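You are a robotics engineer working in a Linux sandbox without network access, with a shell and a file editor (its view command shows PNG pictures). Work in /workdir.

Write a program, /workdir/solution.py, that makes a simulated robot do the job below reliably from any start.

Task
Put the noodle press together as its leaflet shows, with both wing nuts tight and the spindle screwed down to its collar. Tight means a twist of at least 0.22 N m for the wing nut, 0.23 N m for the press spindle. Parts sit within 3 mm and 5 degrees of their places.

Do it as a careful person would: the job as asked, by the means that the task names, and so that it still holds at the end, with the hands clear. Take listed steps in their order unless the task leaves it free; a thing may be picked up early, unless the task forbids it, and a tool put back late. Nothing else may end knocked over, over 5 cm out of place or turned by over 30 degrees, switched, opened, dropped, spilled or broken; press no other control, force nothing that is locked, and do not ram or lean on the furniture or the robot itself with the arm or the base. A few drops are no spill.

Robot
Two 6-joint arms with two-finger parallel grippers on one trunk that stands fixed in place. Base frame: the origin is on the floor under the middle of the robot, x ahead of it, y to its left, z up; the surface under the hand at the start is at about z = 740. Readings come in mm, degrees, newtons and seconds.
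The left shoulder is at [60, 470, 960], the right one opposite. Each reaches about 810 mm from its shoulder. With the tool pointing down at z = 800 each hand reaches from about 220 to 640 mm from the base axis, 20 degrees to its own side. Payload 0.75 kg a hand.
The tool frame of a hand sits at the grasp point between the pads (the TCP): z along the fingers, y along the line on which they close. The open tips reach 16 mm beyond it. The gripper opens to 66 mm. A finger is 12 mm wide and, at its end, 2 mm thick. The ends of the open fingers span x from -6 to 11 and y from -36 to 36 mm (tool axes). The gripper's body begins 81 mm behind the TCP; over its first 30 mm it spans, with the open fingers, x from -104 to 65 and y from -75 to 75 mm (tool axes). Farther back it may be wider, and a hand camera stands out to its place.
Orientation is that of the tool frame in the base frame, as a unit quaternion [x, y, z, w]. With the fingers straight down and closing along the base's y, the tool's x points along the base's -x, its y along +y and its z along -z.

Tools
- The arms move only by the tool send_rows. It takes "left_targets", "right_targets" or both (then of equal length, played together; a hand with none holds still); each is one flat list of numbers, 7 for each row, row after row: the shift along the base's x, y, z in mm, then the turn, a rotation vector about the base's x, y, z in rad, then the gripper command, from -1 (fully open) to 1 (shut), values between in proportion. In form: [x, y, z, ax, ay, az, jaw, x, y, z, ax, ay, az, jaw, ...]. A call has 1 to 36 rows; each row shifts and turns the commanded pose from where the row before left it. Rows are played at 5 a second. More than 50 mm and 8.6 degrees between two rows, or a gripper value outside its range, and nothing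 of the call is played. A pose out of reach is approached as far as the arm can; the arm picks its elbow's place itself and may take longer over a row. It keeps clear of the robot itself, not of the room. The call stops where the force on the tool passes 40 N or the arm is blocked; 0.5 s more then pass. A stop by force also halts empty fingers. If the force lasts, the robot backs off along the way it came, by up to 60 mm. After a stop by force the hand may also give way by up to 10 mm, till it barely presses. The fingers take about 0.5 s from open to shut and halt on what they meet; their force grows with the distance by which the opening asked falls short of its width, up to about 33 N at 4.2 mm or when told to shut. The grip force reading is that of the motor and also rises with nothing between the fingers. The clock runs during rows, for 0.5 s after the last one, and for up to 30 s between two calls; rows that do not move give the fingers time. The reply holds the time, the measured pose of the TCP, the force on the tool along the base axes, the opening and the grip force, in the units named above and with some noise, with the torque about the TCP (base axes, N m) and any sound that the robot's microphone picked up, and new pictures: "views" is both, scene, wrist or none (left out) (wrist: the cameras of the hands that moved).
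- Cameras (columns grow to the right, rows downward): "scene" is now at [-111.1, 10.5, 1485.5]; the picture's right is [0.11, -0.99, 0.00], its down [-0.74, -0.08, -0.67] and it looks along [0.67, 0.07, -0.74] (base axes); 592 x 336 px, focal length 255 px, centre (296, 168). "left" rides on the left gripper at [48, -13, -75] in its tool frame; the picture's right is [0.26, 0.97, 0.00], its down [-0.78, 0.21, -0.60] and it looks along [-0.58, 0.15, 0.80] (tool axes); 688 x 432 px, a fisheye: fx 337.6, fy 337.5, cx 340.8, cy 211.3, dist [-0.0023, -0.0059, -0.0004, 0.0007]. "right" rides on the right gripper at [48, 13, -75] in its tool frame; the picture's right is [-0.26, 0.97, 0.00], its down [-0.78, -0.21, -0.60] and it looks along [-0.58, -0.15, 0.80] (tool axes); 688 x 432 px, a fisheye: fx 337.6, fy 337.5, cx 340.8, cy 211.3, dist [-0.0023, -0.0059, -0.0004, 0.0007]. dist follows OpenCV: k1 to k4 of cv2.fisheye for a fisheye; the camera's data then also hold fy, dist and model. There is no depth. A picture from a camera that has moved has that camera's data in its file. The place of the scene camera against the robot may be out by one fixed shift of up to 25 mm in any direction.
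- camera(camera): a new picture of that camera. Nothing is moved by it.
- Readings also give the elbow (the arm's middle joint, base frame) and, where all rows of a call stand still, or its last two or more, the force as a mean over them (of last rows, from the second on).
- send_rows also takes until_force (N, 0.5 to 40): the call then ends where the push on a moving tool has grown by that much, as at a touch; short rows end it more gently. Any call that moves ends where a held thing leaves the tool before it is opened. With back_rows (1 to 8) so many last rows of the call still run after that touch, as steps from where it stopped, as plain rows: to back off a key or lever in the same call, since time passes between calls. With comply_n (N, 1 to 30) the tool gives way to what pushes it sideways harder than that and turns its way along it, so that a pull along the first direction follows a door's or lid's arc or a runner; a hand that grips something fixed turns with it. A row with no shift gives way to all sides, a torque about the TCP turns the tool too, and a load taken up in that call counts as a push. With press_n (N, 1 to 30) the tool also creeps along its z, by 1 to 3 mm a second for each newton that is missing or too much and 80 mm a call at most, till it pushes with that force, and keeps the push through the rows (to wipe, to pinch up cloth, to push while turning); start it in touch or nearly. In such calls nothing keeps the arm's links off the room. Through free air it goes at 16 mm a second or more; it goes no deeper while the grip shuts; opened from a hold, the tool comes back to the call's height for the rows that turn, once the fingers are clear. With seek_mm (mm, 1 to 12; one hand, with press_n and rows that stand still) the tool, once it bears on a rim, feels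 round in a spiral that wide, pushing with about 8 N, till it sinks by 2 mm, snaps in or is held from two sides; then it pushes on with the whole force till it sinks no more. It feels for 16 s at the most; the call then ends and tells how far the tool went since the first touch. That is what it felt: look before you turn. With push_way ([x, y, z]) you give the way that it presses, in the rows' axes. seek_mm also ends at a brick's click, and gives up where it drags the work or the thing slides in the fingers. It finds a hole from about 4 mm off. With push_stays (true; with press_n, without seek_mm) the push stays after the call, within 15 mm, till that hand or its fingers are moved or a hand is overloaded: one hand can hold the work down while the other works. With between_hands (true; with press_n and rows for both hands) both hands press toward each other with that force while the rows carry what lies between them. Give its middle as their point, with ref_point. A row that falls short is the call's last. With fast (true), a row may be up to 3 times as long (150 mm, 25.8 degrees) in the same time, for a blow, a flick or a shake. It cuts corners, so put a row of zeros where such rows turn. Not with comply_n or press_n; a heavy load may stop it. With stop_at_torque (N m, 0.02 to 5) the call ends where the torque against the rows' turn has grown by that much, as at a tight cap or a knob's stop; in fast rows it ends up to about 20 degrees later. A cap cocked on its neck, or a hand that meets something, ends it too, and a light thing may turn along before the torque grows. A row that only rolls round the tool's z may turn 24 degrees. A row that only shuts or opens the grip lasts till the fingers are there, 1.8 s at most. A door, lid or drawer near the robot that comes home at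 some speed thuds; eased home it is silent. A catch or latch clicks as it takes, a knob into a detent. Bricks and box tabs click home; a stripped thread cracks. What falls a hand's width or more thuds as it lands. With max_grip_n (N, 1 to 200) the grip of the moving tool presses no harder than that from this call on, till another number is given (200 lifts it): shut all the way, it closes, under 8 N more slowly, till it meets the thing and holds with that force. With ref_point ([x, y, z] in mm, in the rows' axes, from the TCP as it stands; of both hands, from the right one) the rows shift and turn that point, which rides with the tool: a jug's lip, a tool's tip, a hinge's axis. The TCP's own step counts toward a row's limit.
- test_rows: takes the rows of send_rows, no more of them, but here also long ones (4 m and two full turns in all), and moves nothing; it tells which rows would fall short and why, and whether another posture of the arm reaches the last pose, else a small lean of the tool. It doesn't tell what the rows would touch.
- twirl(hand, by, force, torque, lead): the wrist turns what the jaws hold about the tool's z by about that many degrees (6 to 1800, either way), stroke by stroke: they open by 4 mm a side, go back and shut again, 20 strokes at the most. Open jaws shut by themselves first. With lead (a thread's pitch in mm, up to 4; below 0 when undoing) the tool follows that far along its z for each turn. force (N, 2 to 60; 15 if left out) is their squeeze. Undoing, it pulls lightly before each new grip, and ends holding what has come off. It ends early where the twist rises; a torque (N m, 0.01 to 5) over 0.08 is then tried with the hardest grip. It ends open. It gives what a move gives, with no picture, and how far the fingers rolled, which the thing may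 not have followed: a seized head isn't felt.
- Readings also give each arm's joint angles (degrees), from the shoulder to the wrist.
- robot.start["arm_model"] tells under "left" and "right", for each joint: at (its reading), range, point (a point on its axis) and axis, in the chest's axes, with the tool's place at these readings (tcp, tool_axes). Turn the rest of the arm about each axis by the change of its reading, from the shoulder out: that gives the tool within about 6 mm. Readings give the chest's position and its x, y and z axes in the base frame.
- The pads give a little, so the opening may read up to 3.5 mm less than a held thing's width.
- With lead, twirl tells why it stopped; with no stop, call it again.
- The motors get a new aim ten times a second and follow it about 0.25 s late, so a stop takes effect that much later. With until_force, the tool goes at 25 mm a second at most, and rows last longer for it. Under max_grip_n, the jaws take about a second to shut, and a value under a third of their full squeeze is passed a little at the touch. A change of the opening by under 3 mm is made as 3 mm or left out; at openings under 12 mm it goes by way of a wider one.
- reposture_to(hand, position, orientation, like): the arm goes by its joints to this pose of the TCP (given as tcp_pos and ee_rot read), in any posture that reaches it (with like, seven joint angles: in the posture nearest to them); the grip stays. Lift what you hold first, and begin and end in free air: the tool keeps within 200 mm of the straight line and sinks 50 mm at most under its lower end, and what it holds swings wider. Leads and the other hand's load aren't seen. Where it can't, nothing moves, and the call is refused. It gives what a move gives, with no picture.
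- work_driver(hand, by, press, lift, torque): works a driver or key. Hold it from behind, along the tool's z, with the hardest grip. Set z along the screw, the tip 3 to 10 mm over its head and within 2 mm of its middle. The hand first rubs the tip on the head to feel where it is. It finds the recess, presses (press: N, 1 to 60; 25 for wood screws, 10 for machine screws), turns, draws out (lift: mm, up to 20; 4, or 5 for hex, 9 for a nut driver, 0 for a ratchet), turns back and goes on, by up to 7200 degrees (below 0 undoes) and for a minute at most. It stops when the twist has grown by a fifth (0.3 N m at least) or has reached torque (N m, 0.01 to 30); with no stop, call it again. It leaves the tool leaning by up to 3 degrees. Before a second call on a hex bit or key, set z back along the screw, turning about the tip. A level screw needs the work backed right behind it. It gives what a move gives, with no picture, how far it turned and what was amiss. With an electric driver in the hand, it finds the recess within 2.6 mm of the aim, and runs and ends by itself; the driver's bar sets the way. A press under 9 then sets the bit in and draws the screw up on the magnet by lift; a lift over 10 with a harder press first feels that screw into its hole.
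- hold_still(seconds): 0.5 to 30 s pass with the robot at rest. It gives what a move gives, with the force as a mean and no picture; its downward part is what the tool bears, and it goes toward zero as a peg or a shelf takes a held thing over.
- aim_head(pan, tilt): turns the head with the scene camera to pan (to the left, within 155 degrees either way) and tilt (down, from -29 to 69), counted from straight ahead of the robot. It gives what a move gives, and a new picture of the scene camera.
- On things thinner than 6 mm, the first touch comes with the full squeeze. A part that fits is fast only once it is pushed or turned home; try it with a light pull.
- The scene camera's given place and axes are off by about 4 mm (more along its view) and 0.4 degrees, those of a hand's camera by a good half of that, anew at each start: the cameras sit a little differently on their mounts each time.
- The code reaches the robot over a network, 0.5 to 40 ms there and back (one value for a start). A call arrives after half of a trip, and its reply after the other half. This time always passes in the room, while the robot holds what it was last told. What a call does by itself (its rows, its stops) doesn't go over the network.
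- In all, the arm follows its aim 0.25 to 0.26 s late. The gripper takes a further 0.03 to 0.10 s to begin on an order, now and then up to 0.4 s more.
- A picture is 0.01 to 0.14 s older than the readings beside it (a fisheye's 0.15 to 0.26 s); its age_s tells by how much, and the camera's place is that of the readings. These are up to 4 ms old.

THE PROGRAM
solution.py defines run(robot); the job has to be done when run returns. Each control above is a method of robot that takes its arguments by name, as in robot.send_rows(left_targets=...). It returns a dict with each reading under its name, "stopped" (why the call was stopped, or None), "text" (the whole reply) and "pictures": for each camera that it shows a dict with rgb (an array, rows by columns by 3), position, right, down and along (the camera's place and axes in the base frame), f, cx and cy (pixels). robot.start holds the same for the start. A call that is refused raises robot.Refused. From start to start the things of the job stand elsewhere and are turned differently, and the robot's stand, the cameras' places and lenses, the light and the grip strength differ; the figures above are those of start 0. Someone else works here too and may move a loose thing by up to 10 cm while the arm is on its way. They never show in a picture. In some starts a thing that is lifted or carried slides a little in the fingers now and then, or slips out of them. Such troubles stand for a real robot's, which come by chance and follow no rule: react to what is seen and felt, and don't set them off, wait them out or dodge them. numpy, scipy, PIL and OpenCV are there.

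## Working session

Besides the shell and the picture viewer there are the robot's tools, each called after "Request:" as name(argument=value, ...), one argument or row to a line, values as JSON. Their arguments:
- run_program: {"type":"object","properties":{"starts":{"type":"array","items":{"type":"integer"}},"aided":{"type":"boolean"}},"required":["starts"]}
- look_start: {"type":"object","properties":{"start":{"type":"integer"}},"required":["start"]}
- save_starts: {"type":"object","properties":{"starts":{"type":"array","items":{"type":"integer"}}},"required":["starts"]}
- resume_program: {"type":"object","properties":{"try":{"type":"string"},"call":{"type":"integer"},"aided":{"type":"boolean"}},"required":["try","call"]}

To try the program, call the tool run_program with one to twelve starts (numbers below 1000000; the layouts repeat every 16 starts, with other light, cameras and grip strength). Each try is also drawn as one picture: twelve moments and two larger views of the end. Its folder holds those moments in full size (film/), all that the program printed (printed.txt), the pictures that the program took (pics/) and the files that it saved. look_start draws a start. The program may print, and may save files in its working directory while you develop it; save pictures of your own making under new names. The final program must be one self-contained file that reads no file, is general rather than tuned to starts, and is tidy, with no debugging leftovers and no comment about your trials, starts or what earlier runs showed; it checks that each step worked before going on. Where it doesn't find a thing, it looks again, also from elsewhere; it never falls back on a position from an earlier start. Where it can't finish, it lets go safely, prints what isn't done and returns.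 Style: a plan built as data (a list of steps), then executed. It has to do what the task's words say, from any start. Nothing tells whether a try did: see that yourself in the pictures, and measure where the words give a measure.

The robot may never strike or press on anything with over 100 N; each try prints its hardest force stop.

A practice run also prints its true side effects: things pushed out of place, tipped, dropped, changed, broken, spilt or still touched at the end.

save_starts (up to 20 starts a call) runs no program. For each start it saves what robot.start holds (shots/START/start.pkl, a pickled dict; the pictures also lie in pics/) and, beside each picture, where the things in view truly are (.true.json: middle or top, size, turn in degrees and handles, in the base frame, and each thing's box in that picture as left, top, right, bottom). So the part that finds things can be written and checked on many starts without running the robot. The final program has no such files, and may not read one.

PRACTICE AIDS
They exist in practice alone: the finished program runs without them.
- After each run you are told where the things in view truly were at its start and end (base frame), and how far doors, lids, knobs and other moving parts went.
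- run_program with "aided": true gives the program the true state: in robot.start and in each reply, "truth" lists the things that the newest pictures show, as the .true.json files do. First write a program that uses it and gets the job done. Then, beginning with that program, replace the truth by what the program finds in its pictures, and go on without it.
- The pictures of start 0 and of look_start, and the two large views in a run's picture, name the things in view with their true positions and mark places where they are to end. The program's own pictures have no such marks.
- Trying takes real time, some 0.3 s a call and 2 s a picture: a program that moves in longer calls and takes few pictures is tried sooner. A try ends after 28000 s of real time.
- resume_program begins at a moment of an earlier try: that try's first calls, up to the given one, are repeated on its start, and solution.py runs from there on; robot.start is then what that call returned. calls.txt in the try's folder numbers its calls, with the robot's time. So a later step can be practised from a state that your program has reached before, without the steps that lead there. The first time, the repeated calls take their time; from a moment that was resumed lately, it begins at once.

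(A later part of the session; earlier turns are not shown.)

```bash
cd /workdir && ls -la . src exp && wc -l src/*.py && cat mk.sh
```

```text
.:
total 228
drwxr-xr-x  8 agent agent  4096 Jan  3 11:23 .
drwxr-xr-x 22 root  root   4096 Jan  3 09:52 ..
-rw-r--r--  1 agent agent   513 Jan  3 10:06 crop.py
-rw-r--r--  1 agent agent   348 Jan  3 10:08 dev.py
-rw-r--r--  1 agent agent  2592 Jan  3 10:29 devv.py
drwxr-xr-x  2 agent agent  4096 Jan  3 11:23 exp
-rw-r--r--  1 agent agent   684 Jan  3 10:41 jl.py
-rw-r--r--  1 agent agent  1427 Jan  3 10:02 kin0.py
-rw-r--r--  1 agent agent   709 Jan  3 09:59 lay.py
-rwxr-xr-x  1 agent agent   262 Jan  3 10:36 mk.sh
-rw-r--r--  1 agent agent   587 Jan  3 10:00 mont.py
-rw-r--r--  1 agent agent  1088 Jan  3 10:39 ov.py
drwxr-xr-x  2 agent agent  4096 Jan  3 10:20 pics
-rw-r--r--  1 agent agent 12718 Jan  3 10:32 plan.txt
drwxr-xr-x 23 agent agent  4096 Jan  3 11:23 runs
-rw-r--r--  1 agent agent  2559 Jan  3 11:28 sag.py
drwxr-xr-x 18 agent agent  4096 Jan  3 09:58 shots
-rw-r--r--  1 agent agent 71679 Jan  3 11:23 solution.py
drwxr-xr-x  2 agent agent  4096 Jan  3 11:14 src
drwxr-xr-x  3 agent agent  4096 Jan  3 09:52 start0
-rw-r--r--  1 agent agent  8756 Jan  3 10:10 t1.pkl
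-rw-r--r--  1 agent agent  1014 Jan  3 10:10 t1.py
-rw-r--r--  1 agent agent  9763 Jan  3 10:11 t2.pkl
-rw-r--r--  1 agent agent  2073 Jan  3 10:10 t2.py
-rw-r--r--  1 agent agent  2397 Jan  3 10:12 t3.py
-rw-r--r--  1 agent agent   924 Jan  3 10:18 t4.py
-rw-r--r--  1 agent agent  1342 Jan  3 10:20 t5.py
-rw-r--r--  1 agent agent   732 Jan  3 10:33 t6.py
-rw-r--r--  1 agent agent  2541 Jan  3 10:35 t7.py
-rw-r--r--  1 agent agent   965 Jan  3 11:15 t8.py
-rw-r--r--  1 agent agent  2248 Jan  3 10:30 tplan.py
-rw-r--r--  1 agent agent  1417 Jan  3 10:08 tri.py

exp:
total 68
drwxr-xr-x 2 agent agent 4096 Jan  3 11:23 .
drwxr-xr-x 8 agent agent 4096 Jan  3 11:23 ..
-rw-r--r-- 1 agent agent 1580 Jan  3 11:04 e10.py
-rw-r--r-- 1 agent agent  767 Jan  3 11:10 e11.py
-rw-r--r-- 1 agent agent 2347 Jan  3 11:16 e12.py
-rw-r--r-- 1 agent agent  888 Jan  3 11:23 e13.py
-rw-r--r-- 1 agent agent 2072 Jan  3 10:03 e2.py
-rw-r--r-- 1 agent agent 1243 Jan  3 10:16 e3.py
-rw-r--r-- 1 agent agent  657 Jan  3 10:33 e4.py
-rw-r--r-- 1 agent agent 1113 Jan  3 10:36 e5.py
-rw-r--r-- 1 agent agent 1565 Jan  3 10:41 e6.py
-rw-r--r-- 1 agent agent 1490 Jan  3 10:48 e7.py
-rw-r--r-- 1 agent agent  868 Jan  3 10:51 e8.py
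-rw-r--r-- 1 agent agent 1541 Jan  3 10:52 e9.py
-rw-r--r-- 1 agent agent 5078 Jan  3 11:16 harness.py
-rw-r--r-- 1 agent agent 1496 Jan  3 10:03 lib0.py

src:
total 92
drwxr-xr-x 2 agent agent  4096 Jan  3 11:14 .
drwxr-xr-x 8 agent agent  4096 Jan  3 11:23 ..
-rw-r--r-- 1 agent agent  2011 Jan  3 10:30 a_geometry.py
-rw-r--r-- 1 agent agent  9088 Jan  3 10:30 b_shapes.py
-rw-r--r-- 1 agent agent  4455 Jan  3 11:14 c_kit.py
-rw-r--r-- 1 agent agent 14744 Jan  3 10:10 d_vision.py
-rw-r--r-- 1 agent agent  3205 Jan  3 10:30 e_arm.py
-rw-r--r-- 1 agent agent  4031 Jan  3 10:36 f_belief.py
-rw-r--r-- 1 agent agent  5218 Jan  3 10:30 g_room.py
-rw-r--r-- 1 agent agent 11604 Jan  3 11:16 h_rig.py
-rw-r--r-- 1 agent agent  6041 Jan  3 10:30 i_grasps.py
-rw-r--r-- 1 agent agent  1979 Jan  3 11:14 j_layout.py
-rw-r--r-- 1 agent agent  3337 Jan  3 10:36 k_steps.py
   85 src/a_geometry.py
  173 src/b_shapes.py
   92 src/c_kit.py
  286 src/d_vision.py
   74 src/e_arm.py
   87 src/f_belief.py
  112 src/g_room.py
  249 src/h_rig.py
  116 src/i_grasps.py
   35 src/j_layout.py
   75 src/k_steps.py
 1384 total
#!/bin/sh
# mk.sh [exp file]: build solution.py from src (+ harness + experiment)
cd /workdir; if [ -n "$1" ]; then cat src/*.py exp/harness.py exp/$1.py > solution.py; else cat src/*.py > solution.py; fi; python3 -m py_compile solution.py && rm -rf __pycache__
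```

```bash
cd /workdir && cat src/a_geometry.py src/b_shapes.py src/c_kit.py
```

```text
import numpy as np
import cv2
from scipy.spatial import ConvexHull, cKDTree
from scipy.spatial.transform import Rotation

# ------------------------------------------------------------------ geometry
# Lengths are in mm. A pose is a 4 x 4 matrix.
X, Y, Z = np.eye(3)


def unit(v):
    v = np.asarray(v, float)
    return v / np.maximum(np.linalg.norm(v, axis=-1, keepdims=True), 1e-12)


def rot(axis, degrees):
    return Rotation.from_rotvec(unit(axis) * np.radians(degrees)).as_matrix()


def rotvec(R):
    return Rotation.from_matrix(R[:3, :3]).as_rotvec()


def pose(p=(0, 0, 0), R=None):
    T = np.eye(4)
    T[:3, 3] = p
    if R is not None:
        T[:3, :3] = R
    return T


def inv(T):
    return pose(-T[:3, :3].T @ T[:3, 3], T[:3, :3].T)


def apply(T, points):
    return np.asarray(points, float) @ T[:3, :3].T + T[:3, 3]


def shifted(T, by):
    return pose(by) @ T


def twist(d):
    """The pose of a shift d[:3] and a turn d[3:] (rad)."""
    return pose(d[:3], Rotation.from_rotvec(d[3:6]).as_matrix())


def untwist(T):
    return np.r_[T[:3, 3], rotvec(T)]


def about(point, R):
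    """The motion that turns by R about a point."""
    return pose(point - R @ point, R)


def angle_between(a, b):
    return np.degrees(np.arccos(np.clip(unit(a) @ unit(b), -1, 1)))


def align(a, b):
    """The smallest turn that takes direction a to direction b."""
    axis = np.cross(unit(a), unit(b))
    if np.linalg.norm(axis) < 1e-9:
        axis = np.cross(a, X if abs(unit(a)[0]) < 0.9 else Y)
    return rot(axis, angle_between(a, b))


def yaw_of(v):
    return np.degrees(np.arctan2(v[1], v[0]))


def wrap(degrees, period=360):
    return (degrees + period / 2) % period - period / 2


def cross_matrix(v):
    return np.array([[0, -v[2], v[1]], [v[2], 0, -v[0]], [-v[1], v[0], 0.0]])


def adjoint(T):
    """Takes a small twist in T's own frame to the same motion in T's parent frame."""
    R = T[:3, :3]
    return np.block([[R, cross_matrix(T[:3, 3]) @ R], [np.zeros((3, 3)), R]])


# -------------------------------------------------------------------- shapes
NOTHING, GREY, RED, YELLOW, BLACK, WHITE = range(6)
SKIN = 0.15  # solids are this much smaller than their edges, so that an edge doesn't hide itself


def cylinder_span(o, d, centre, radius, z0, z1):
    """Where rays o + t d enter and leave a cylinder along z."""
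    ox, oy = o[0] - centre[0], o[1] - centre[1]
    a = d[:, 0] ** 2 + d[:, 1] ** 2 + 1e-12
    b = (ox * d[:, 0] + oy * d[:, 1]) / a
    square = b * b - (ox * ox + oy * oy - radius * radius) / a
    half = np.sqrt(np.maximum(square, 0))
    dz = np.where(np.abs(d[:, 2]) < 1e-9, 1e-9, d[:, 2])
    ta, tb = (z0 - o[2]) / dz, (z1 - o[2]) / dz
    enter = np.maximum(-b - half, np.minimum(ta, tb))
    leave = np.minimum(-b + half, np.maximum(ta, tb))
    return enter, np.where(square > 0, leave, -np.inf)


def planes_span(o, d, normals, offsets):
    """Where rays o + t d enter and leave the convex solid normals . p <= offsets."""
    speed = d @ normals.T
    speed = np.where(np.abs(speed) < 1e-9, 1e-9, speed)
    t = (offsets - normals @ o) / speed
    return np.where(speed < 0, t, -np.inf).max(1), np.where(speed > 0, t, np.inf).min(1)


class Shape:
    """A rigid thing: edge samples to match in pictures, and solids for hiding and for collisions."""

    def __init__(self, spacing=1.0):
        self.spacing = spacing
        self.samples = np.zeros((0, 16))  # point, tangent, length, radius, two face normals, weight, tag
        self.solids = []
        self.corners = np.zeros((0, 3))

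    def _add(self, points, tangents, length, radius=0, faces=(0,) * 6, weight=1.0, tag=0):
        block = np.zeros((len(points), 16))
        block[:, :3], block[:, 3:6], block[:, 6], block[:, 7] = points, tangents, length, radius
        block[:, 8:14], block[:, 14], block[:, 15] = faces, weight, tag
        self.samples = np.vstack([self.samples, block])

    def line(self, a, b, radius=0, faces=(0,) * 6, margin=0.6, **how):
        """A straight edge or, with a radius, the two outlines of a rod."""
        a, b = np.array(a, float), np.array(b, float)
        length = np.linalg.norm(b - a)
        n = max(2, int(length / self.spacing))
        points = a + np.linspace(margin, length - margin, n)[:, None] * unit(b - a)
        for side in ([1, -1] if radius else [0]):
            self._add(points, unit(b - a), length / n, side * radius, faces, **how)

    def ring(self, centre, z, radius, **how):
        n = max(24, int(2 * np.pi * radius / min(self.spacing, 1.0)))
        c, s = np.cos(np.arange(n) * 2 * np.pi / n), np.sin(np.arange(n) * 2 * np.pi / n)
        self._add(np.c_[centre[0] + radius * c, centre[1] + radius * s, np.full(n, z)],
                  np.c_[-s, c, 0 * c], 2 * np.pi * radius / n, **how)

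    def _solid(self, kind, data, holes, colour, corners):
        self.solids.append((kind, data, holes, colour))
        self.corners = np.vstack([self.corners, corners])
        self.centre = (self.corners.min(0) + self.corners.max(0)) / 2
        self.radius = np.linalg.norm(self.corners - self.centre, axis=1).max()

    def drum(self, radius, z0, z1, colour, centre=(0, 0), bore=None, rings=(True, True), **how):
        """A cylinder along z; bore is (radius, from, to)."""
        self.line((*centre, z0), (*centre, z1), radius, **how)
        for z, shown in zip((z0, z1), rings):
            if shown:
                self.ring(centre, z, radius, **how)
        holes = []
        if bore:
            holes = [(centre, bore[0], bore[1] - 5 * (bore[1] <= z0), bore[2] + 5 * (bore[2] >= z1))]
            for z in bore[1:]:
                self.ring(centre, z, bore[0], **how)
        corners = [(centre[0] + radius * np.cos(a), centre[1] + radius * np.sin(a), z)
                   for a in np.arange(8) * np.pi / 4 for z in (z0, z1)]
        self._solid("drum", (centre, radius, z0, z1), holes, colour, corners)

    def box(self, low, high, colour, rounding=0, holes=(), **how):
        """A box; holes are (x, y, radius) and go through it along z."""
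        ends = np.array([low, high], float)
        normals, offsets = [*np.eye(3), *-np.eye(3)], [*ends[1], *-ends[0]]
        for k in range(3):
            i, j = (k + 1) % 3, (k + 2) % 3
            for si in (0, 1):
                for sj in (0, 1):
                    ni, nj = np.eye(3)[i] * (2 * si - 1), np.eye(3)[j] * (2 * sj - 1)
                    edge = np.zeros((2, 3))
                    edge[:, i], edge[:, j], edge[:, k] = ends[si, i], ends[sj, j], ends[:, k]
                    self.line(*(edge - rounding * (ni + nj)), rounding, (*ni, *nj), 0.6 + rounding, **how)
                    if rounding:
                        normals.append(unit(ni + nj))
                        offsets.append(normals[-1] @ edge[0] - 0.6 * rounding)
        for x, y, radius in holes:
            for z in ends[:, 2]:
                self.ring((x, y), z, radius, weight=2.0)
        holes = [((x, y), radius, low[2] - 5, high[2] + 5) for x, y, radius in holes]
        corners = [(x, y, z) for x in ends[:, 0] for y in ends[:, 1] for z in ends[:, 2]]
        self._solid("planes", (np.array(normals), np.array(offsets)), holes, colour, corners)

    def hull(self, points, colour):
        """A convex solid round the points, without edges."""
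        planes = np.unique(ConvexHull(points).equations.round(6), axis=0)
        self._solid("planes", (planes[:, :3], -planes[:, 3]), [], colour, points)

    def cast(self, o, d, grow=0.0):
        """Distance to, and colour of, the first solid along each of the rays from o."""
        depth, colour = np.full(len(d), np.inf), np.zeros(len(d), int)
        along = d @ (self.centre - o)
        near = np.flatnonzero(np.sum((self.centre - o) ** 2) - np.maximum(along, 0) ** 2 < (self.radius + grow + 2) ** 2)
        if not len(near):
            return depth, colour
        d, grow = d[near], grow - SKIN
        for kind, data, holes, its_colour in self.solids:
            if kind == "drum":
                enter, leave = cylinder_span(o, d, data[0], data[1] + grow, data[2] - grow, data[3] + grow)
            else:
                enter, leave = planes_span(o, d, data[0], data[1] + grow)
            for centre, radius, z0, z1 in holes:
                h0, h1 = cylinder_span(o, d, centre, max(radius - grow, 0), z0 + grow, z1 - grow)
                enter = np.where((h0 <= enter) & (enter < h1), h1, enter)
            hit = (enter < leave) & (enter > 0) & (enter < depth[near])
            depth[near[hit]], colour[near[hit]] = enter[hit], its_colour
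        return depth, colour

    def distance(self, points):
        """A lower bound of each point's distance to the shape (below 0 inside)."""
        best = np.full(len(points), np.inf)
        for kind, data, _, _ in self.solids:
            if kind == "drum":
                out = np.hypot(points[:, 0] - data[0][0], points[:, 1] - data[0][1]) - data[1]
                up = np.maximum(data[2] - points[:, 2], points[:, 2] - data[3])
                gap = np.where((out > 0) & (up > 0), np.hypot(out, up), np.maximum(out, up))
            else:
                gap = (points @ data[0].T - data[1]).max(1)
            best = np.minimum(best, gap)
        return best

    def surface(self, reach):
        """Points on the surface, so that none of it is farther than about reach from one of them."""
        low, high = self.corners.min(0), self.corners.max(0)
        grid = np.meshgrid(*(np.arange(a - reach, b + reach, reach / 2.5) for a, b in zip(low, high)))
        points = np.stack(grid, -1).reshape(-1, 3)
        points = points[np.abs(self.distance(points) - reach / 4) < reach / 4]
        for _ in range(4):
            gap = self.distance(points)
            points = points - gap[:, None] * unit(np.array([self.distance(points + 0.01 * a) - gap for a in (X, Y, Z)]).T)
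        points = np.vstack([self.corners, points[np.argsort(-np.linalg.norm(points - self.centre, axis=1))]])
        tree, covered, chosen = cKDTree(points), np.zeros(len(points), bool), []
        for k, point in enumerate(points):
            if not covered[k] or k < len(self.corners):
                chosen.append(point)
                covered[tree.query_ball_point(point, reach)] = True
        return np.array(chosen)

    def edges_from(self, eye):
        """The edge samples as seen from a point, hidden ones included."""
        s = self.samples
        curved = np.flatnonzero(s[:, 7])
        if not len(curved):
            return s
        s = s.copy()
        c = s[curved]
        to_eye = eye - c[:, :3]
        to_eye -= np.sum(to_eye * c[:, 3:6], 1, keepdims=True) * c[:, 3:6]
        lean = np.minimum(np.abs(c[:, 7]) / np.linalg.norm(to_eye, axis=1), 1)[:, None]
        normal = lean * unit(to_eye) + np.sign(c[:, 7:8]) * np.sqrt(1 - lean ** 2) * np.cross(c[:, 3:6], unit(to_eye))
        s[curved, :3] += np.abs(c[:, 7:8]) * normal
        keep = np.ones(len(s), bool)
        keep[curved] = (np.sum(normal * c[:, 8:11], 1) >= 0) & (np.sum(normal * c[:, 11:14], 1) >= 0) & (lean[:, 0] < 1)
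        return s[keep]


# ------------------------------------------------------------------- the kit
D = dict(rod=70, plate=18.4, round=3.3, post=75, post_r=10.8, foot_r=15.8, rod_r=3.8, stand_r=2, sock_r=17.8, sock=46,
         hx=34, hy=8, h0=64.5, h1=82, hr=5, col_r=8.7, col0=36, col1=43, neck=5.8, sl_r=10.7, sl_b=5.1,
         cr_hole=4.6, cr_big=24.3, bar_hole=4.5, bar_mid=6, die_r=29, die_b=26.4, die_step=8, die_foot=24, die_floor=8.5,
         ba_r=24.4, ba_b=21.4, pi_r=20.5, pi_seat=7, hub_r=9, hub=12, nut_b=5.1, wing=2, w0=2.6, w1=9.5, w2=21.8, w3=12, w4=15,
         sl1=58, sl2=8, sp=-50, board_r=4)


def make_kit(D):
    K = {}
    s = K["base"] = Shape(2.0)
    s.box((-60, -105, 0), (60, 105, D['plate']), RED, D['round'])
    for y in (D['rod'], -D['rod']):
        s.drum(D['post_r'], D['plate'] + 6, D['post'], RED, (0, y), rings=(False, True), weight=0.6)
        s.ring((0, y), D['plate'], D['foot_r'], weight=0.6)
        s.drum(D['rod_r'], D['post'], 210, GREY, (0, y), rings=(False, True), tag=1)
    s = K["board"] = Shape(5.0)
    s.box((-170, -370, -12), (170, 370, 0), GREY, D['board_r'], weight=0.5)
    s = K["stand"] = Shape(2.0)
    s.box((-35, -75, 0), (35, 75, 10), YELLOW, D['stand_r'])
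    s.drum(D['sock_r'], 10, D['sock'], YELLOW, (0, D['sp']), weight=0.6)
    s = K["spindle"] = Shape()
    s.box((-D['hy'], -D['hx'], D['h0']), (D['hy'], D['hx'], D['h1']), YELLOW, D['hr'])
    s.drum(D['col_r'], D['col0'], D['col1'], GREY)
    s.drum(D['neck'], 0, D['h0'], GREY, rings=(True, False))
    s = K["sleeve"] = Shape()
    s.drum(D['sl_r'], 0, 90, BLACK, bore=(D['sl_b'], 0, 90))
    s = K["cradle"] = Shape()
    s.box((-31, -88, 0), (31, 88, 14), GREY, holes=[(0, D['rod'], D['cr_hole']), (0, -D['rod'], D['cr_hole']), (0, 0, D['cr_big'])])
    s = K["bar"] = Shape()
    s.box((-16, -88, 0), (16, 88, 16), RED, holes=[(0, D['rod'], D['bar_hole']), (0, -D['rod'], D['bar_hole']), (0, 0, D['bar_mid'])])
    s = K["die"] = Shape()
    s.drum(D['die_foot'], 0, D['die_step'], YELLOW, rings=(True, False))
    s.drum(D['die_r'], D['die_step'], 24, YELLOW, bore=(D['die_b'], D['die_floor'], 24))
    s = K["barrel"] = Shape()
    s.drum(D['ba_r'], 0, 75, GREY, bore=(D['ba_b'], 0, 75))
    s = K["piston"] = Shape()
    s.drum(D['pi_r'], 0, 58, WHITE)
    s.ring((0, 0), 58, D['pi_seat'], weight=0.5)
    s = K["nut"] = Shape(0.7)
    s.drum(D['hub_r'], 0, D['hub'], YELLOW, bore=(D['nut_b'], 0, D['hub']))
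    outline = np.array([(D['hub_r'] - 0.3, D['w0']), (20, D['w1']), (20, D['w2']), (D['w3'], D['w2']), (D['hub_r'] - 0.3, D['w4'])])
    for side in (1, -1):
        faces = [np.c_[side * outline[:, 0], np.full(5, y), outline[:, 1]] for y in (D['wing'], -D['wing'])]
        s.hull(np.vstack(faces), YELLOW)
        for face in faces:
            for a, b in zip(face, face[1:]):
                s.line(a, b)
        for a, b in zip(faces[0][1:4], faces[1][1:4]):
            s.line(a, b)
    return K


KIT = make_kit(D)


def finger_shape(side):
    """A finger, with the inner edge of its tip in the plane y = 0 of the tool frame."""
    shape, mirror = Shape(0.5), np.array([1, side, 1])
    tip = np.array([(-1.34, 0, 16.3), (8.35, 0, 16.4), (8.35, 2.3, 16.4), (-1.34, 2.3, 16.3)]) * mirror
    knuckle = np.array([(-21.5, 5.6, -39), (19.7, 5.6, -39), (19.7, 25.6, -39), (-21.5, 22, -39)]) * mirror
    shape.hull(np.vstack([tip, knuckle]), BLACK)
    shape.hull(np.array([(x, y, z) for x in (-22, 25) for y, z in ((4, -39), (30, -39), (0, -81), (35, -81))]) * mirror, BLACK)
    shape.line(tip[0], tip[1], margin=1.5)
    for corner, share in ((0, 0.83), (2, 0.48)):
        shape.line(tip[corner], tip[corner] + share * (knuckle[corner] - tip[corner]), margin=1.5)
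    return shape


FINGERS = {side: finger_shape(side) for side in (1, -1)}


def palm_shape():
    """The gripper's body in the tool frame: rail, motor, the tall block on its back, and the camera."""
    shape = Shape(4.0)
    for low, high in (((-28, -75, -115), (25, 75, -81)), ((-30, -32, -220), (28, 32, -115)),
                      ((-60, -15, -135), (-28, 15, -108)), ((25, -21, -100), (62, 21, -70))):
        shape.box(low, high, BLACK)
    shape.hull(np.array([(x, y, z) for x, z in ((-104, -86), (-55, -108), (-55, -135), (-104, -135)) for y in (-23, 23)]), BLACK)
    return shape


def block(low, high):
    shape = Shape(20.0)
    shape.box(low, high, BLACK)
    return shape


PALM = palm_shape()
LINK = block((-28, -28, -20), (28, 28, 300))
```

```bash
cd /workdir && cat src/d_vision.py src/e_arm.py src/f_belief.py
```

```text
# -------------------------------------------------------------------- vision
def ramp(x, low, high):
    return np.clip((x - low) / (high - low), 0, 1)


def sample(image, uv):
    """The image's values at an array of (column, row) places."""
    flat = np.ascontiguousarray(uv.reshape(-1, uv.shape[-2], 2), np.float32)
    values = cv2.remap(image, flat, None, cv2.INTER_LINEAR, borderMode=cv2.BORDER_REPLICATE)
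    return values.reshape(uv.shape[:-1] + image.shape[2:])


def edge_field(rgb):
    """Edge strength (0 to 1) times the cosine and sine of twice the edge's angle."""
    gx, gy = (cv2.Sobel(rgb, cv2.CV_32F, *order, scale=1 / 8) for order in ((1, 0), (0, 1)))
    xx, yy, xy = (gx * gx).mean(2), (gy * gy).mean(2), (gx * gy).mean(2)
    field = cv2.GaussianBlur(np.dstack([xx - yy, 2 * xy]), (0, 0), 0.8)
    return field / (cv2.GaussianBlur(xx + yy, (0, 0), 0.8)[..., None] + 25)


class View:
    """A picture, its lens, and the pose of its camera."""

    def __init__(self, picture):
        self.rgb = cv2.GaussianBlur(np.asarray(picture["rgb"], np.float32), (0, 0), 0.6)
        self.size = np.array(self.rgb.shape[1::-1])
        self.focal = np.array([picture["f"], picture.get("fy", picture["f"])], float)
        self.middle = np.array([picture["cx"], picture["cy"]], float)
        self.dist = picture["dist"] if picture.get("model") == "fisheye" else None
        axes = np.array([picture["right"], picture["down"], picture["along"]]).T
        self.pose = pose(picture["position"], Rotation.from_matrix(axes).as_matrix())
        self.blockers = []  # (shape, pose, margin) of robot parts in the picture
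        self._cache = {}

    def _bend(self, theta):
        t = theta * theta
        return 1 + t * (self.dist[0] + t * (self.dist[1] + t * (self.dist[2] + t * self.dist[3])))

    def project(self, points):
        p = (points - self.pose[:3, 3]) @ self.pose[:3, :3]
        if self.dist is None:
            return p[..., :2] / np.maximum(p[..., 2:], 1e-3) * self.focal + self.middle
        r = np.hypot(p[..., 0], p[..., 1]) + 1e-9
        theta = np.arctan2(r, p[..., 2])
        return p[..., :2] * (theta * self._bend(np.minimum(theta, 1.4)) / r)[..., None] * self.focal + self.middle

    def rays(self, uv):
        xy = (uv - self.middle) / self.focal
        if self.dist is None:
            return unit(np.c_[xy, np.ones(len(xy))]) @ self.pose[:3, :3].T
        theta = bent = np.linalg.norm(xy, axis=1)
        for _ in range(3):
            theta = bent / self._bend(theta)
        return np.c_[unit(xy) * np.sin(theta)[:, None], np.cos(theta)] @ self.pose[:3, :3].T

    def inside(self, uv, border=4):
        ok = np.all((uv > border) & (uv < self.size - 1 - border), -1)
        return ok if self.dist is None else ok & (np.linalg.norm(uv - self.middle, axis=-1) < 1.02 * self.focal[0] - border)

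    def likeness(self):
        """For each pixel and each colour of the kit, how well they agree (0 to 1)."""
        if "likeness" not in self._cache:
            coarse = self.rgb[::4, ::4].reshape(-1, 3)
            level = coarse.mean(1)
            plain = coarse[(level > 60) & (level < 225) & (np.ptp(coarse, axis=1) < 0.25 * level)]
            cast = np.median(plain / plain.mean(1, keepdims=True), 0) if len(plain) > 200 else np.ones(3)
            r, g, b = cv2.split(cv2.GaussianBlur(self.rgb, (0, 0), 0.7) / cast.astype(np.float32))
            level = np.maximum(r, g) + 20
            red = ramp((r - np.maximum(g, b)) / level, 0.15, 0.3) * ramp((g - b) / (np.abs(r - b) + 1), 0.45, 0.3)
            yellow = ramp((np.minimum(r, g) - b) / level, 0.12, 0.25) * (1 - red)
            grey = 1 - np.maximum(red, yellow)
            black = ramp(np.maximum(r, g), 110, 55)
            white = grey * ramp(np.minimum(r, b), 70, 150)
            self._cache["likeness"] = np.dstack([np.ones_like(r), grey, red, yellow, black, white]).astype(np.float32)
        return self._cache["likeness"]

    def fields(self, blur):
        """Blurred maps for the coarse search: edge direction, and the slopes of redness and yellowness."""
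        if blur not in self._cache:
            if "edges" not in self._cache:
                self._cache["edges"] = edge_field(self.rgb)
            edges = cv2.GaussianBlur(self._cache["edges"], (0, 0), blur) * np.float32(0.7 * np.hypot(blur, 1.5))
            edges /= np.maximum(np.linalg.norm(edges, axis=2, keepdims=True), 1)
            maps = [edges]
            for colour in (RED, YELLOW):
                soft = cv2.GaussianBlur(self.likeness()[..., colour], (0, 0), blur) * np.float32(2.5 * blur / 8)
                maps.append(np.dstack([cv2.Sobel(soft, cv2.CV_32F, 1, 0), cv2.Sobel(soft, cv2.CV_32F, 0, 1)]))
            self._cache[blur] = maps
        return self._cache[blur]

    def cast(self, bodies, rays):
        """Distance to, and colour of, the first of the (shape, pose) bodies along each ray."""
        depth, colour = np.full(len(rays), np.inf), np.zeros(len(rays), int)
        for shape, T, *margin in bodies:
            t, c = shape.cast(apply(inv(T), self.pose[:3, 3]), rays @ T[:3, :3], *margin)
            colour, depth = np.where(t < depth, c, colour), np.minimum(t, depth)
        return depth, colour


class Edges:
    """The edges of some bodies that a view should show."""

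    def __init__(self, view, bodies, others=(), step=3.0):
        self.view = view
        eye = view.pose[:3, 3]
        rows = []
        for k, (shape, T) in enumerate(bodies):
            s = shape.edges_from(apply(inv(T), eye))
            rows.append(np.c_[apply(T, s[:, :3]), s[:, 3:6] @ T[:3, :3].T, s[:, [6, 14, 15]], np.full(len(s), k)])
        s = np.vstack(rows)
        uv = view.project(s[:, :3])
        along = (view.project(s[:, :3] + 0.1 * s[:, 3:6]) - uv) * 10
        pixels = np.minimum(np.linalg.norm(along, axis=1) * s[:, 6], step) * view.inside(uv)
        keep = np.flatnonzero(np.diff(np.floor(np.cumsum(pixels) / step + 1e-6), prepend=0) > 0)
        s, uv, normal = s[keep], uv[keep], unit(along[keep])[:, ::-1] * (1, -1)
        solid = [*bodies, *others]
        depth = np.linalg.norm(s[:, :3] - eye, axis=1)
        seen = view.cast(solid + view.blockers, unit(s[:, :3] - eye))[0] > depth - 0.3
        s, self.uv, self.normal = s[seen], uv[seen], normal[seen]
        self.points, self.weight, self.tag, self.body = s[:, :3], s[:, 7], s[:, 8].astype(int), s[:, 9].astype(int)
        beside = np.vstack([self.uv - 2 * self.normal, self.uv + 2 * self.normal])
        self.sides = view.cast(solid, view.rays(beside))[1].reshape(2, -1)

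    def __len__(self):
        return len(self.points)

    def motion(self, frame):
        """Pixels that each sample moves for a small twist of the bodies in that frame (n x 2 x 6)."""
        axes = frame[:3, :3].T
        moves = [np.broadcast_to(a, self.points.shape) for a in axes]
        moves += [np.cross(a, self.points - frame[:3, 3]) for a in axes]
        steps = np.array([0.01] * 3 + [1e-4] * 3)[:, None, None]
        return ((self.view.project(self.points + np.array(moves) * steps) - self.uv) / steps).transpose(1, 2, 0)

    def coarse_scores(self, shifts, blur):
        """How well the edges match for each of many sets of pixel shifts (m x n x 2)."""
        edges, *slopes = self.view.fields(blur)
        uv = self.uv + shifts
        nx, ny = self.normal.T
        score = np.sum(sample(edges, uv) * np.c_[nx * nx - ny * ny, 2 * nx * ny].astype(np.float32), 2) @ self.weight
        for colour, slope in zip((RED, YELLOW), slopes):
            rise = (self.sides[1] == colour) * 1.0 - (self.sides[0] == colour)
            k = np.flatnonzero(rise)
            if len(k):
                score += 1.5 * np.sum(sample(slope, uv[:, k]) * self.normal[k], 2) @ (rise * self.weight)[k]
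        return score

    def match(self, reach):
        """For each sample, the offset along its normal to the likeliest edge, and that edge's quality (0 to 1)."""
        n = int(np.ceil(reach)) + 3
        offsets = np.arange(-n, n + 1)
        line = self.uv[:, None] + offsets[None, :, None] * self.normal[:, None]
        sideways = self.normal[:, None, ::-1] * (1.5, -1.5)
        left, middle, right = (sample(self.view.rgb, line + k * sideways) for k in (-1, 0, 1))
        colours = (left + middle + right) / 3
        across = np.sqrt(np.mean(np.gradient(colours, axis=1) ** 2, 2))
        along = np.sqrt(np.mean((right - left) ** 2, 2)) / 3
        quality = across ** 2 / (across ** 2 + 12 + 3 * along ** 2)
        rows, columns = np.arange(len(self))[:, None], np.arange(len(offsets))
        pixel = np.clip(np.rint(line), 0, self.view.size - 1).astype(int)
        likeness = self.view.likeness()[pixel[..., 1], pixel[..., 0]]
        for side, shift in ((0, -2), (1, 2)):
            there, mine, other = np.clip(columns + shift, 0, 2 * n), self.sides[side][:, None], self.sides[1 - side][:, None]
            agrees = likeness[rows, there, mine]
            outline = (mine != other) & ((other == RED) | (other == YELLOW))
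            quality *= (0.25 + 0.75 * agrees) * (1 - 0.6 * outline * likeness[rows, there, other])
        peak = np.zeros(across.shape, bool)
        peak[:, 1:-1] = (across[:, 1:-1] >= across[:, :-2]) & (across[:, 1:-1] > across[:, 2:])
        best = np.argmax(quality * peak * across ** 0.15 * np.exp(-0.5 * (offsets / reach) ** 2), 1).clip(1, 2 * n - 1)
        rows = rows[:, 0]
        a, b, c = across[rows, best - 1], across[rows, best], across[rows, best + 1]
        offset = offsets[best] + np.clip(0.5 * (a - c) / np.minimum(a - 2 * b + c, -1e-6), -0.5, 0.5)
        return offset, (quality * peak)[rows, best]


class Fit:
    """Bodies, moved together so that their edges lie on those of one or more views.

    The motion is twist(spread @ z) in the given frame, with z standard normal beforehand.
    """
    PIXEL_NOISE = 1.5  # well over a sample's own scatter: neighbours share their errors

    def __init__(self, views, bodies, frame, spread, others=(), z=None):
        self.views, self.bodies, self.frame, self.spread, self.others = views, bodies, frame, spread, others
        self.z = np.zeros(spread.shape[1]) if z is None else z
        self.information = np.zeros((len(self.z),) * 2)
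        self.support = self.expected = 0.0
        self.hits = np.zeros((0, 4))

    @property
    def motion(self):
        return self.frame @ twist(self.spread @ self.z) @ inv(self.frame)

    @property
    def pose(self):
        return self.motion @ self.bodies[0][1]

    @property
    def share(self):
        """The share of the expected edges that were found."""
        return self.support / (self.expected + 5)

    def edges(self, step=3.0):
        motion = self.motion
        bodies = [(shape, motion @ T) for shape, T in self.bodies]
        found = [Edges(view, bodies, self.others, step) for view in self.views]
        frame = pose(apply(motion, self.frame[:3, 3]), self.frame[:3, :3])
        return [(e, e.motion(frame) @ self.spread) for e in found if len(e)]

    def refine(self, reaches=(4, 2.5, 1.5)):
        for reach in reaches:
            found = self.edges()
            if not found:
                break
            slope = np.vstack([np.einsum("nk,nkj->nj", e.normal, J) for e, J in found])
            offset, quality = np.hstack([e.match(reach) for e, _ in found])
            weight, body, tag = np.hstack([(e.weight, e.body, e.tag) for e, _ in found])
            change = np.zeros(len(self.z))
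            for scale in reach * np.array([1, 0.7, 0.5, 0.4, 0.4]):
                miss = offset - slope @ change
                w = weight * quality / (1 + (miss / scale) ** 2) ** 2 / self.PIXEL_NOISE ** 2
                self.information = slope.T @ (w[:, None] * slope)
                change = np.linalg.solve(self.information + np.eye(len(change)), slope.T @ (w * offset) - self.z)
            self.z = self.z + change
            good = quality * np.exp(-0.5 * (offset - slope @ change) ** 2)
            self.hits = np.c_[good, weight, body, tag]
            self.support, self.expected = good @ weight, weight.sum()
        return self

    def search(self, tries=3):
        """Looks over the whole spread, coarse to fine, and refines the best few places."""
        found = self.edges()
        if not found:
            return self
        count = sum(len(e) for e, _ in found)
        found = self.edges(3.0 * max(1, count / 220)) or found
        slope = np.vstack([np.einsum("nk,nkj->nj", e.normal, J) for e, J in found])
        metric = slope.T @ slope / len(slope)
        pixels = np.sqrt(np.trace(metric))
        if pixels < 2:
            return self.refine()
        blurs = [b for b in (8, 4, 2) if b <= max(2, pixels / 2.5)]
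        random = np.random.default_rng(0)

        def scores(dz, blur):
            total = sum(e.coarse_scores(np.tensordot(dz, J, (1, 2)), blur) for e, J in found)
            return total / len(slope) - 0.004 * np.sum((self.z + dz) ** 2, 1)

        def distinct(dz, score, apart, most):
            chosen = []
            for _ in range(most):
                chosen.append(dz[np.argmax(score)])
                gap = dz - chosen[-1]
                score = np.where(np.sum(gap @ metric * gap, 1) < apart ** 2, -np.inf, score)
                if not np.isfinite(score.max()):
                    break
            return chosen

        dz = 1.3 * random.standard_normal((2000, len(self.z)))
        dz[0] = 0
        seeds = distinct(dz, scores(dz, blurs[0]), 1.2 * blurs[0], tries + 3)
        for blur in blurs:
            local = np.linalg.cholesky(np.linalg.inv(np.eye(len(self.z)) + 2 * metric / blur ** 2))
            best = []
            for seed in seeds:
                for width in (1.2, 0.6):
                    dz = seed + width * random.standard_normal((120, len(self.z))) @ local.T
                    score = scores(dz, blur)
                    seed = dz[np.argsort(score)[-8:]].mean(0)
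                best.append((seed, score.max()))
            seeds = distinct(np.array([b[0] for b in best]), np.array([b[1] for b in best]), blur, len(best))
        fits = [Fit(self.views, self.bodies, self.frame, self.spread, self.others, self.z + seed).refine()
                for seed in seeds[:tries]]
        return max(fits, key=lambda f: f.support - 0.3 * f.expected - 0.5 * f.z @ f.z)

    def covariance(self):
        """Of the twist in the frame."""
        return self.spread @ np.linalg.inv(self.information + np.eye(len(self.z))) @ self.spread.T


def spread_of(mm, degrees):
    """A spread with these standard deviations along and about the three axes."""
    sizes = np.r_[np.broadcast_to(mm, 3), np.radians(np.broadcast_to(degrees, 3))]
    return np.diag(sizes)[:, sizes > 0]


# ---------------------------------------------------------------- kinematics
HANDS = ("left", "right")
UPPER_ARM, FOREARM, TOOL = np.array([59.5, 0, 300.0]), 300.0, 199.8
JOINT_LOW = np.radians([-175, -104, 2, -175, -105, -175])
JOINT_HIGH = np.radians([175, 70, 178, 175, 126, 175])


def shoulder(hand):
    return np.array([60, 470 if hand == "left" else -470, 960.0])


def turns(axis, angles):
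    """Rotation matrices about a base axis (1 for y, 2 for z)."""
    i, j = (axis + 1) % 3, (axis + 2) % 3
    R = np.zeros(np.shape(angles) + (3, 3))
    R[..., axis, axis] = 1
    R[..., i, i] = R[..., j, j] = np.cos(angles)
    R[..., j, i] = np.sin(angles)
    R[..., i, j] = -R[..., j, i]
    return R


def links(hand, q):
    """Poses of the forearm (at the elbow) and of the tool, for joints q (... x 6, rad, base frame's sense)."""
    q = np.asarray(q)
    upper = turns(2, q[..., 0]) @ turns(1, q[..., 1])
    fore = upper @ turns(1, q[..., 2]) @ turns(2, q[..., 3])
    forearm, tool = np.zeros((2,) + q.shape[:-1] + (4, 4))
    forearm[..., :3, :3], forearm[..., :3, 3] = fore, shoulder(hand) + upper @ UPPER_ARM
    tool[..., :3, :3] = fore @ turns(1, q[..., 4]) @ turns(2, q[..., 5])
    tool[..., :3, 3] = forearm[..., :3, 3] + FOREARM * fore[..., 2] + TOOL * tool[..., :3, 2]
    forearm[..., 3, 3] = tool[..., 3, 3] = 1
    return forearm, tool


def forward(hand, q):
    return links(hand, q)[1]


def inverse(hand, T):
    """Joints for tool poses T, with the wrist bent forward. Out of reach, the elbow comes out straight."""
    w = T[..., :3, 3] - TOOL * T[..., :3, 2] - shoulder(hand)
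    out, up = np.hypot(w[..., 0], w[..., 1]), w[..., 2]
    length, crank = np.linalg.norm(UPPER_ARM), np.arctan2(UPPER_ARM[0], UPPER_ARM[2])
    bend = np.arccos(np.clip((out ** 2 + up ** 2 - length ** 2 - FOREARM ** 2) / (2 * length * FOREARM), -1, 1))
    q0 = np.arctan2(w[..., 1], w[..., 0])
    q1 = np.arctan2(out, up) - np.arctan2(FOREARM * np.sin(bend), length + FOREARM * np.cos(bend)) - crank
    q2 = bend + crank
    R = np.swapaxes(turns(2, q0) @ turns(1, q1 + q2), -1, -2) @ T[..., :3, :3]
    return np.stack([q0, q1, q2, np.arctan2(R[..., 1, 2], R[..., 0, 2]), np.arccos(np.clip(R[..., 2, 2], -1, 1)),
                     np.arctan2(R[..., 2, 1], -R[..., 2, 0])], -1)


def difference(A, B):
    """The shift and turn, in base axes, from pose B to pose A."""
    return np.r_[A[:3, 3] - B[:3, 3], rotvec(A[:3, :3] @ B[:3, :3].T)]


def jacobian(hand, q):
    moved = forward(hand, q + 1e-4 * np.eye(6))
    here = forward(hand, q)
    return np.array([difference(T, here) for T in moved]).T / 1e-4


def read_joints(hand, reply):
    """The joint readings, made finer by the reading of the tool's pose."""
    q = np.radians(np.array(reply[hand + "_joint angles"])[[0, 1, 3, 4, 5, 6]])
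    q *= [1, 1, 1, 1, 1, 1] if hand == "right" else [-1, 1, 1, -1, 1, -1]
    read = pose(reply[hand + "_tcp_pos"], Rotation.from_quat(reply[hand + "_ee_rot"]).as_matrix())
    weight = np.r_[[1 / 0.1] * 3, [1 / 0.0007] * 3]
    J = weight[:, None] * jacobian(hand, q)
    return q + np.linalg.solve(J.T @ J + np.eye(6) / 0.0005 ** 2, J.T @ (weight * difference(read, forward(hand, q))))


# --------------------------------------------------------------- calibration
class Belief:
    """A Kalman filter over all that the readings get wrong, in a frame that is tied to the press.

    For each arm: joint offsets, where its shoulder is, how its camera sits, the play at the tool,
    and how the held part sits in the fingers. And the place of the scene camera.
    """
    PLAY = np.r_[[0.8] * 3, np.radians([0.25] * 3)]

    def __init__(self, press_doubt):
        names = [(hand, what) for hand in HANDS for what in ("joints", "shoulder", "mount", "play", "grip")]
        self.at = {name: slice(6 * k, 6 * k + 6) for k, name in enumerate(names + [("scene", "mount")])}
        self.x = np.zeros(6 * len(self.at))
        sizes = {"joints": np.radians([2.0] * 6), "shoulder": np.r_[[8] * 3, np.radians([0.4] * 3)],
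                 "mount": np.r_[1.4, 1.4, 2.7, np.radians([0.25] * 3)], "play": self.PLAY, "grip": np.full(6, 1e-3)}
        sizes = [sizes[what] for _, what in names] + [np.r_[[12] * 3, np.radians([0.4] * 3)]]
        self.P = np.diag(np.concatenate(sizes) ** 2)
        shared = np.zeros((len(self.x), 6))
        for hand in HANDS:
            shared[self.at[hand, "shoulder"]] = adjoint(pose(-shoulder(hand)))
        self.P += shared @ press_doubt @ shared.T
        self.grips = {hand: np.eye(4) for hand in HANDS}

    def part(self, owner, what, x=None):
        return (self.x if x is None else x)[self.at[owner, what]]

    def stand(self, hand, x=None):
        """The motion from an arm's own base frame to the world."""
        return pose(shoulder(hand)) @ twist(self.part(hand, "shoulder", x)) @ pose(-shoulder(hand))

    def links(self, hand, q, x=None):
        forearm, tool = links(hand, q + self.part(hand, "joints", x))
        stand = self.stand(hand, x)
        return stand @ forearm, stand @ tool @ twist(self.part(hand, "play", x))

    def tool(self, hand, q, x=None):
        return self.links(hand, q, x)[1]

    def joints(self, hand, T):
        """The joint readings at which the tool is truly at T."""
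        own = inv(self.stand(hand)) @ T @ inv(twist(self.part(hand, "play")))
        return inverse(hand, own) - self.part(hand, "joints")

    def grip(self, hand, x=None):
        """The held part's pose in the tool frame."""
        return twist(self.part(hand, "grip", x)) @ self.grips[hand]

    def take(self, hand, grip, spread):
        at = self.at[hand, "grip"]
        self.grips[hand], self.x[at] = grip, 0
        self.P[at, :] = self.P[:, at] = 0
        self.loosen(hand, "grip", spread)

    def loosen(self, owner, what, spread):
        at = self.at[owner, what]
        self.P[at, at] += spread @ spread.T + 1e-12 * np.eye(6)

    def moved(self, hand, radians):
        """The play changes as the arm moves."""
        at, kept = self.at[hand, "play"], np.exp(-0.02 - radians / 0.4)
        self.x[at] *= kept
        self.P[at, :] *= kept
        self.P[:, at] *= kept
        self.loosen(hand, "play", np.diag(self.PLAY * np.sqrt(1 - kept ** 2)))

    def slopes(self, function):
        """How the pose function(x) twists, in its own frame, with each number of the state."""
        back = inv(function(self.x))
        return np.array([untwist(back @ function(self.x + step)) for step in 1e-5 * np.eye(len(self.x))]).T / 1e-5

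    def doubt(self, function):
        H = self.slopes(function)
        return H @ self.P @ H.T

    def observe(self, function, measure):
        """Takes in a measurement of the pose function(x). measure(spread) gives a Fit in that pose's frame, or None."""
        H = self.slopes(function)
        prior = H @ self.P @ H.T + np.diag(np.r_[[0.12] * 3, np.radians([0.04] * 3)] ** 2)
        fit = measure(np.linalg.cholesky(prior))
        if fit is not None:
            gain = self.P @ H.T @ np.linalg.inv(prior)
            self.x = self.x + gain @ fit.spread @ fit.z
            self.P = self.P - gain @ (prior - fit.covariance()) @ gain.T
            self.P = (self.P + self.P.T) / 2
        return fit
```

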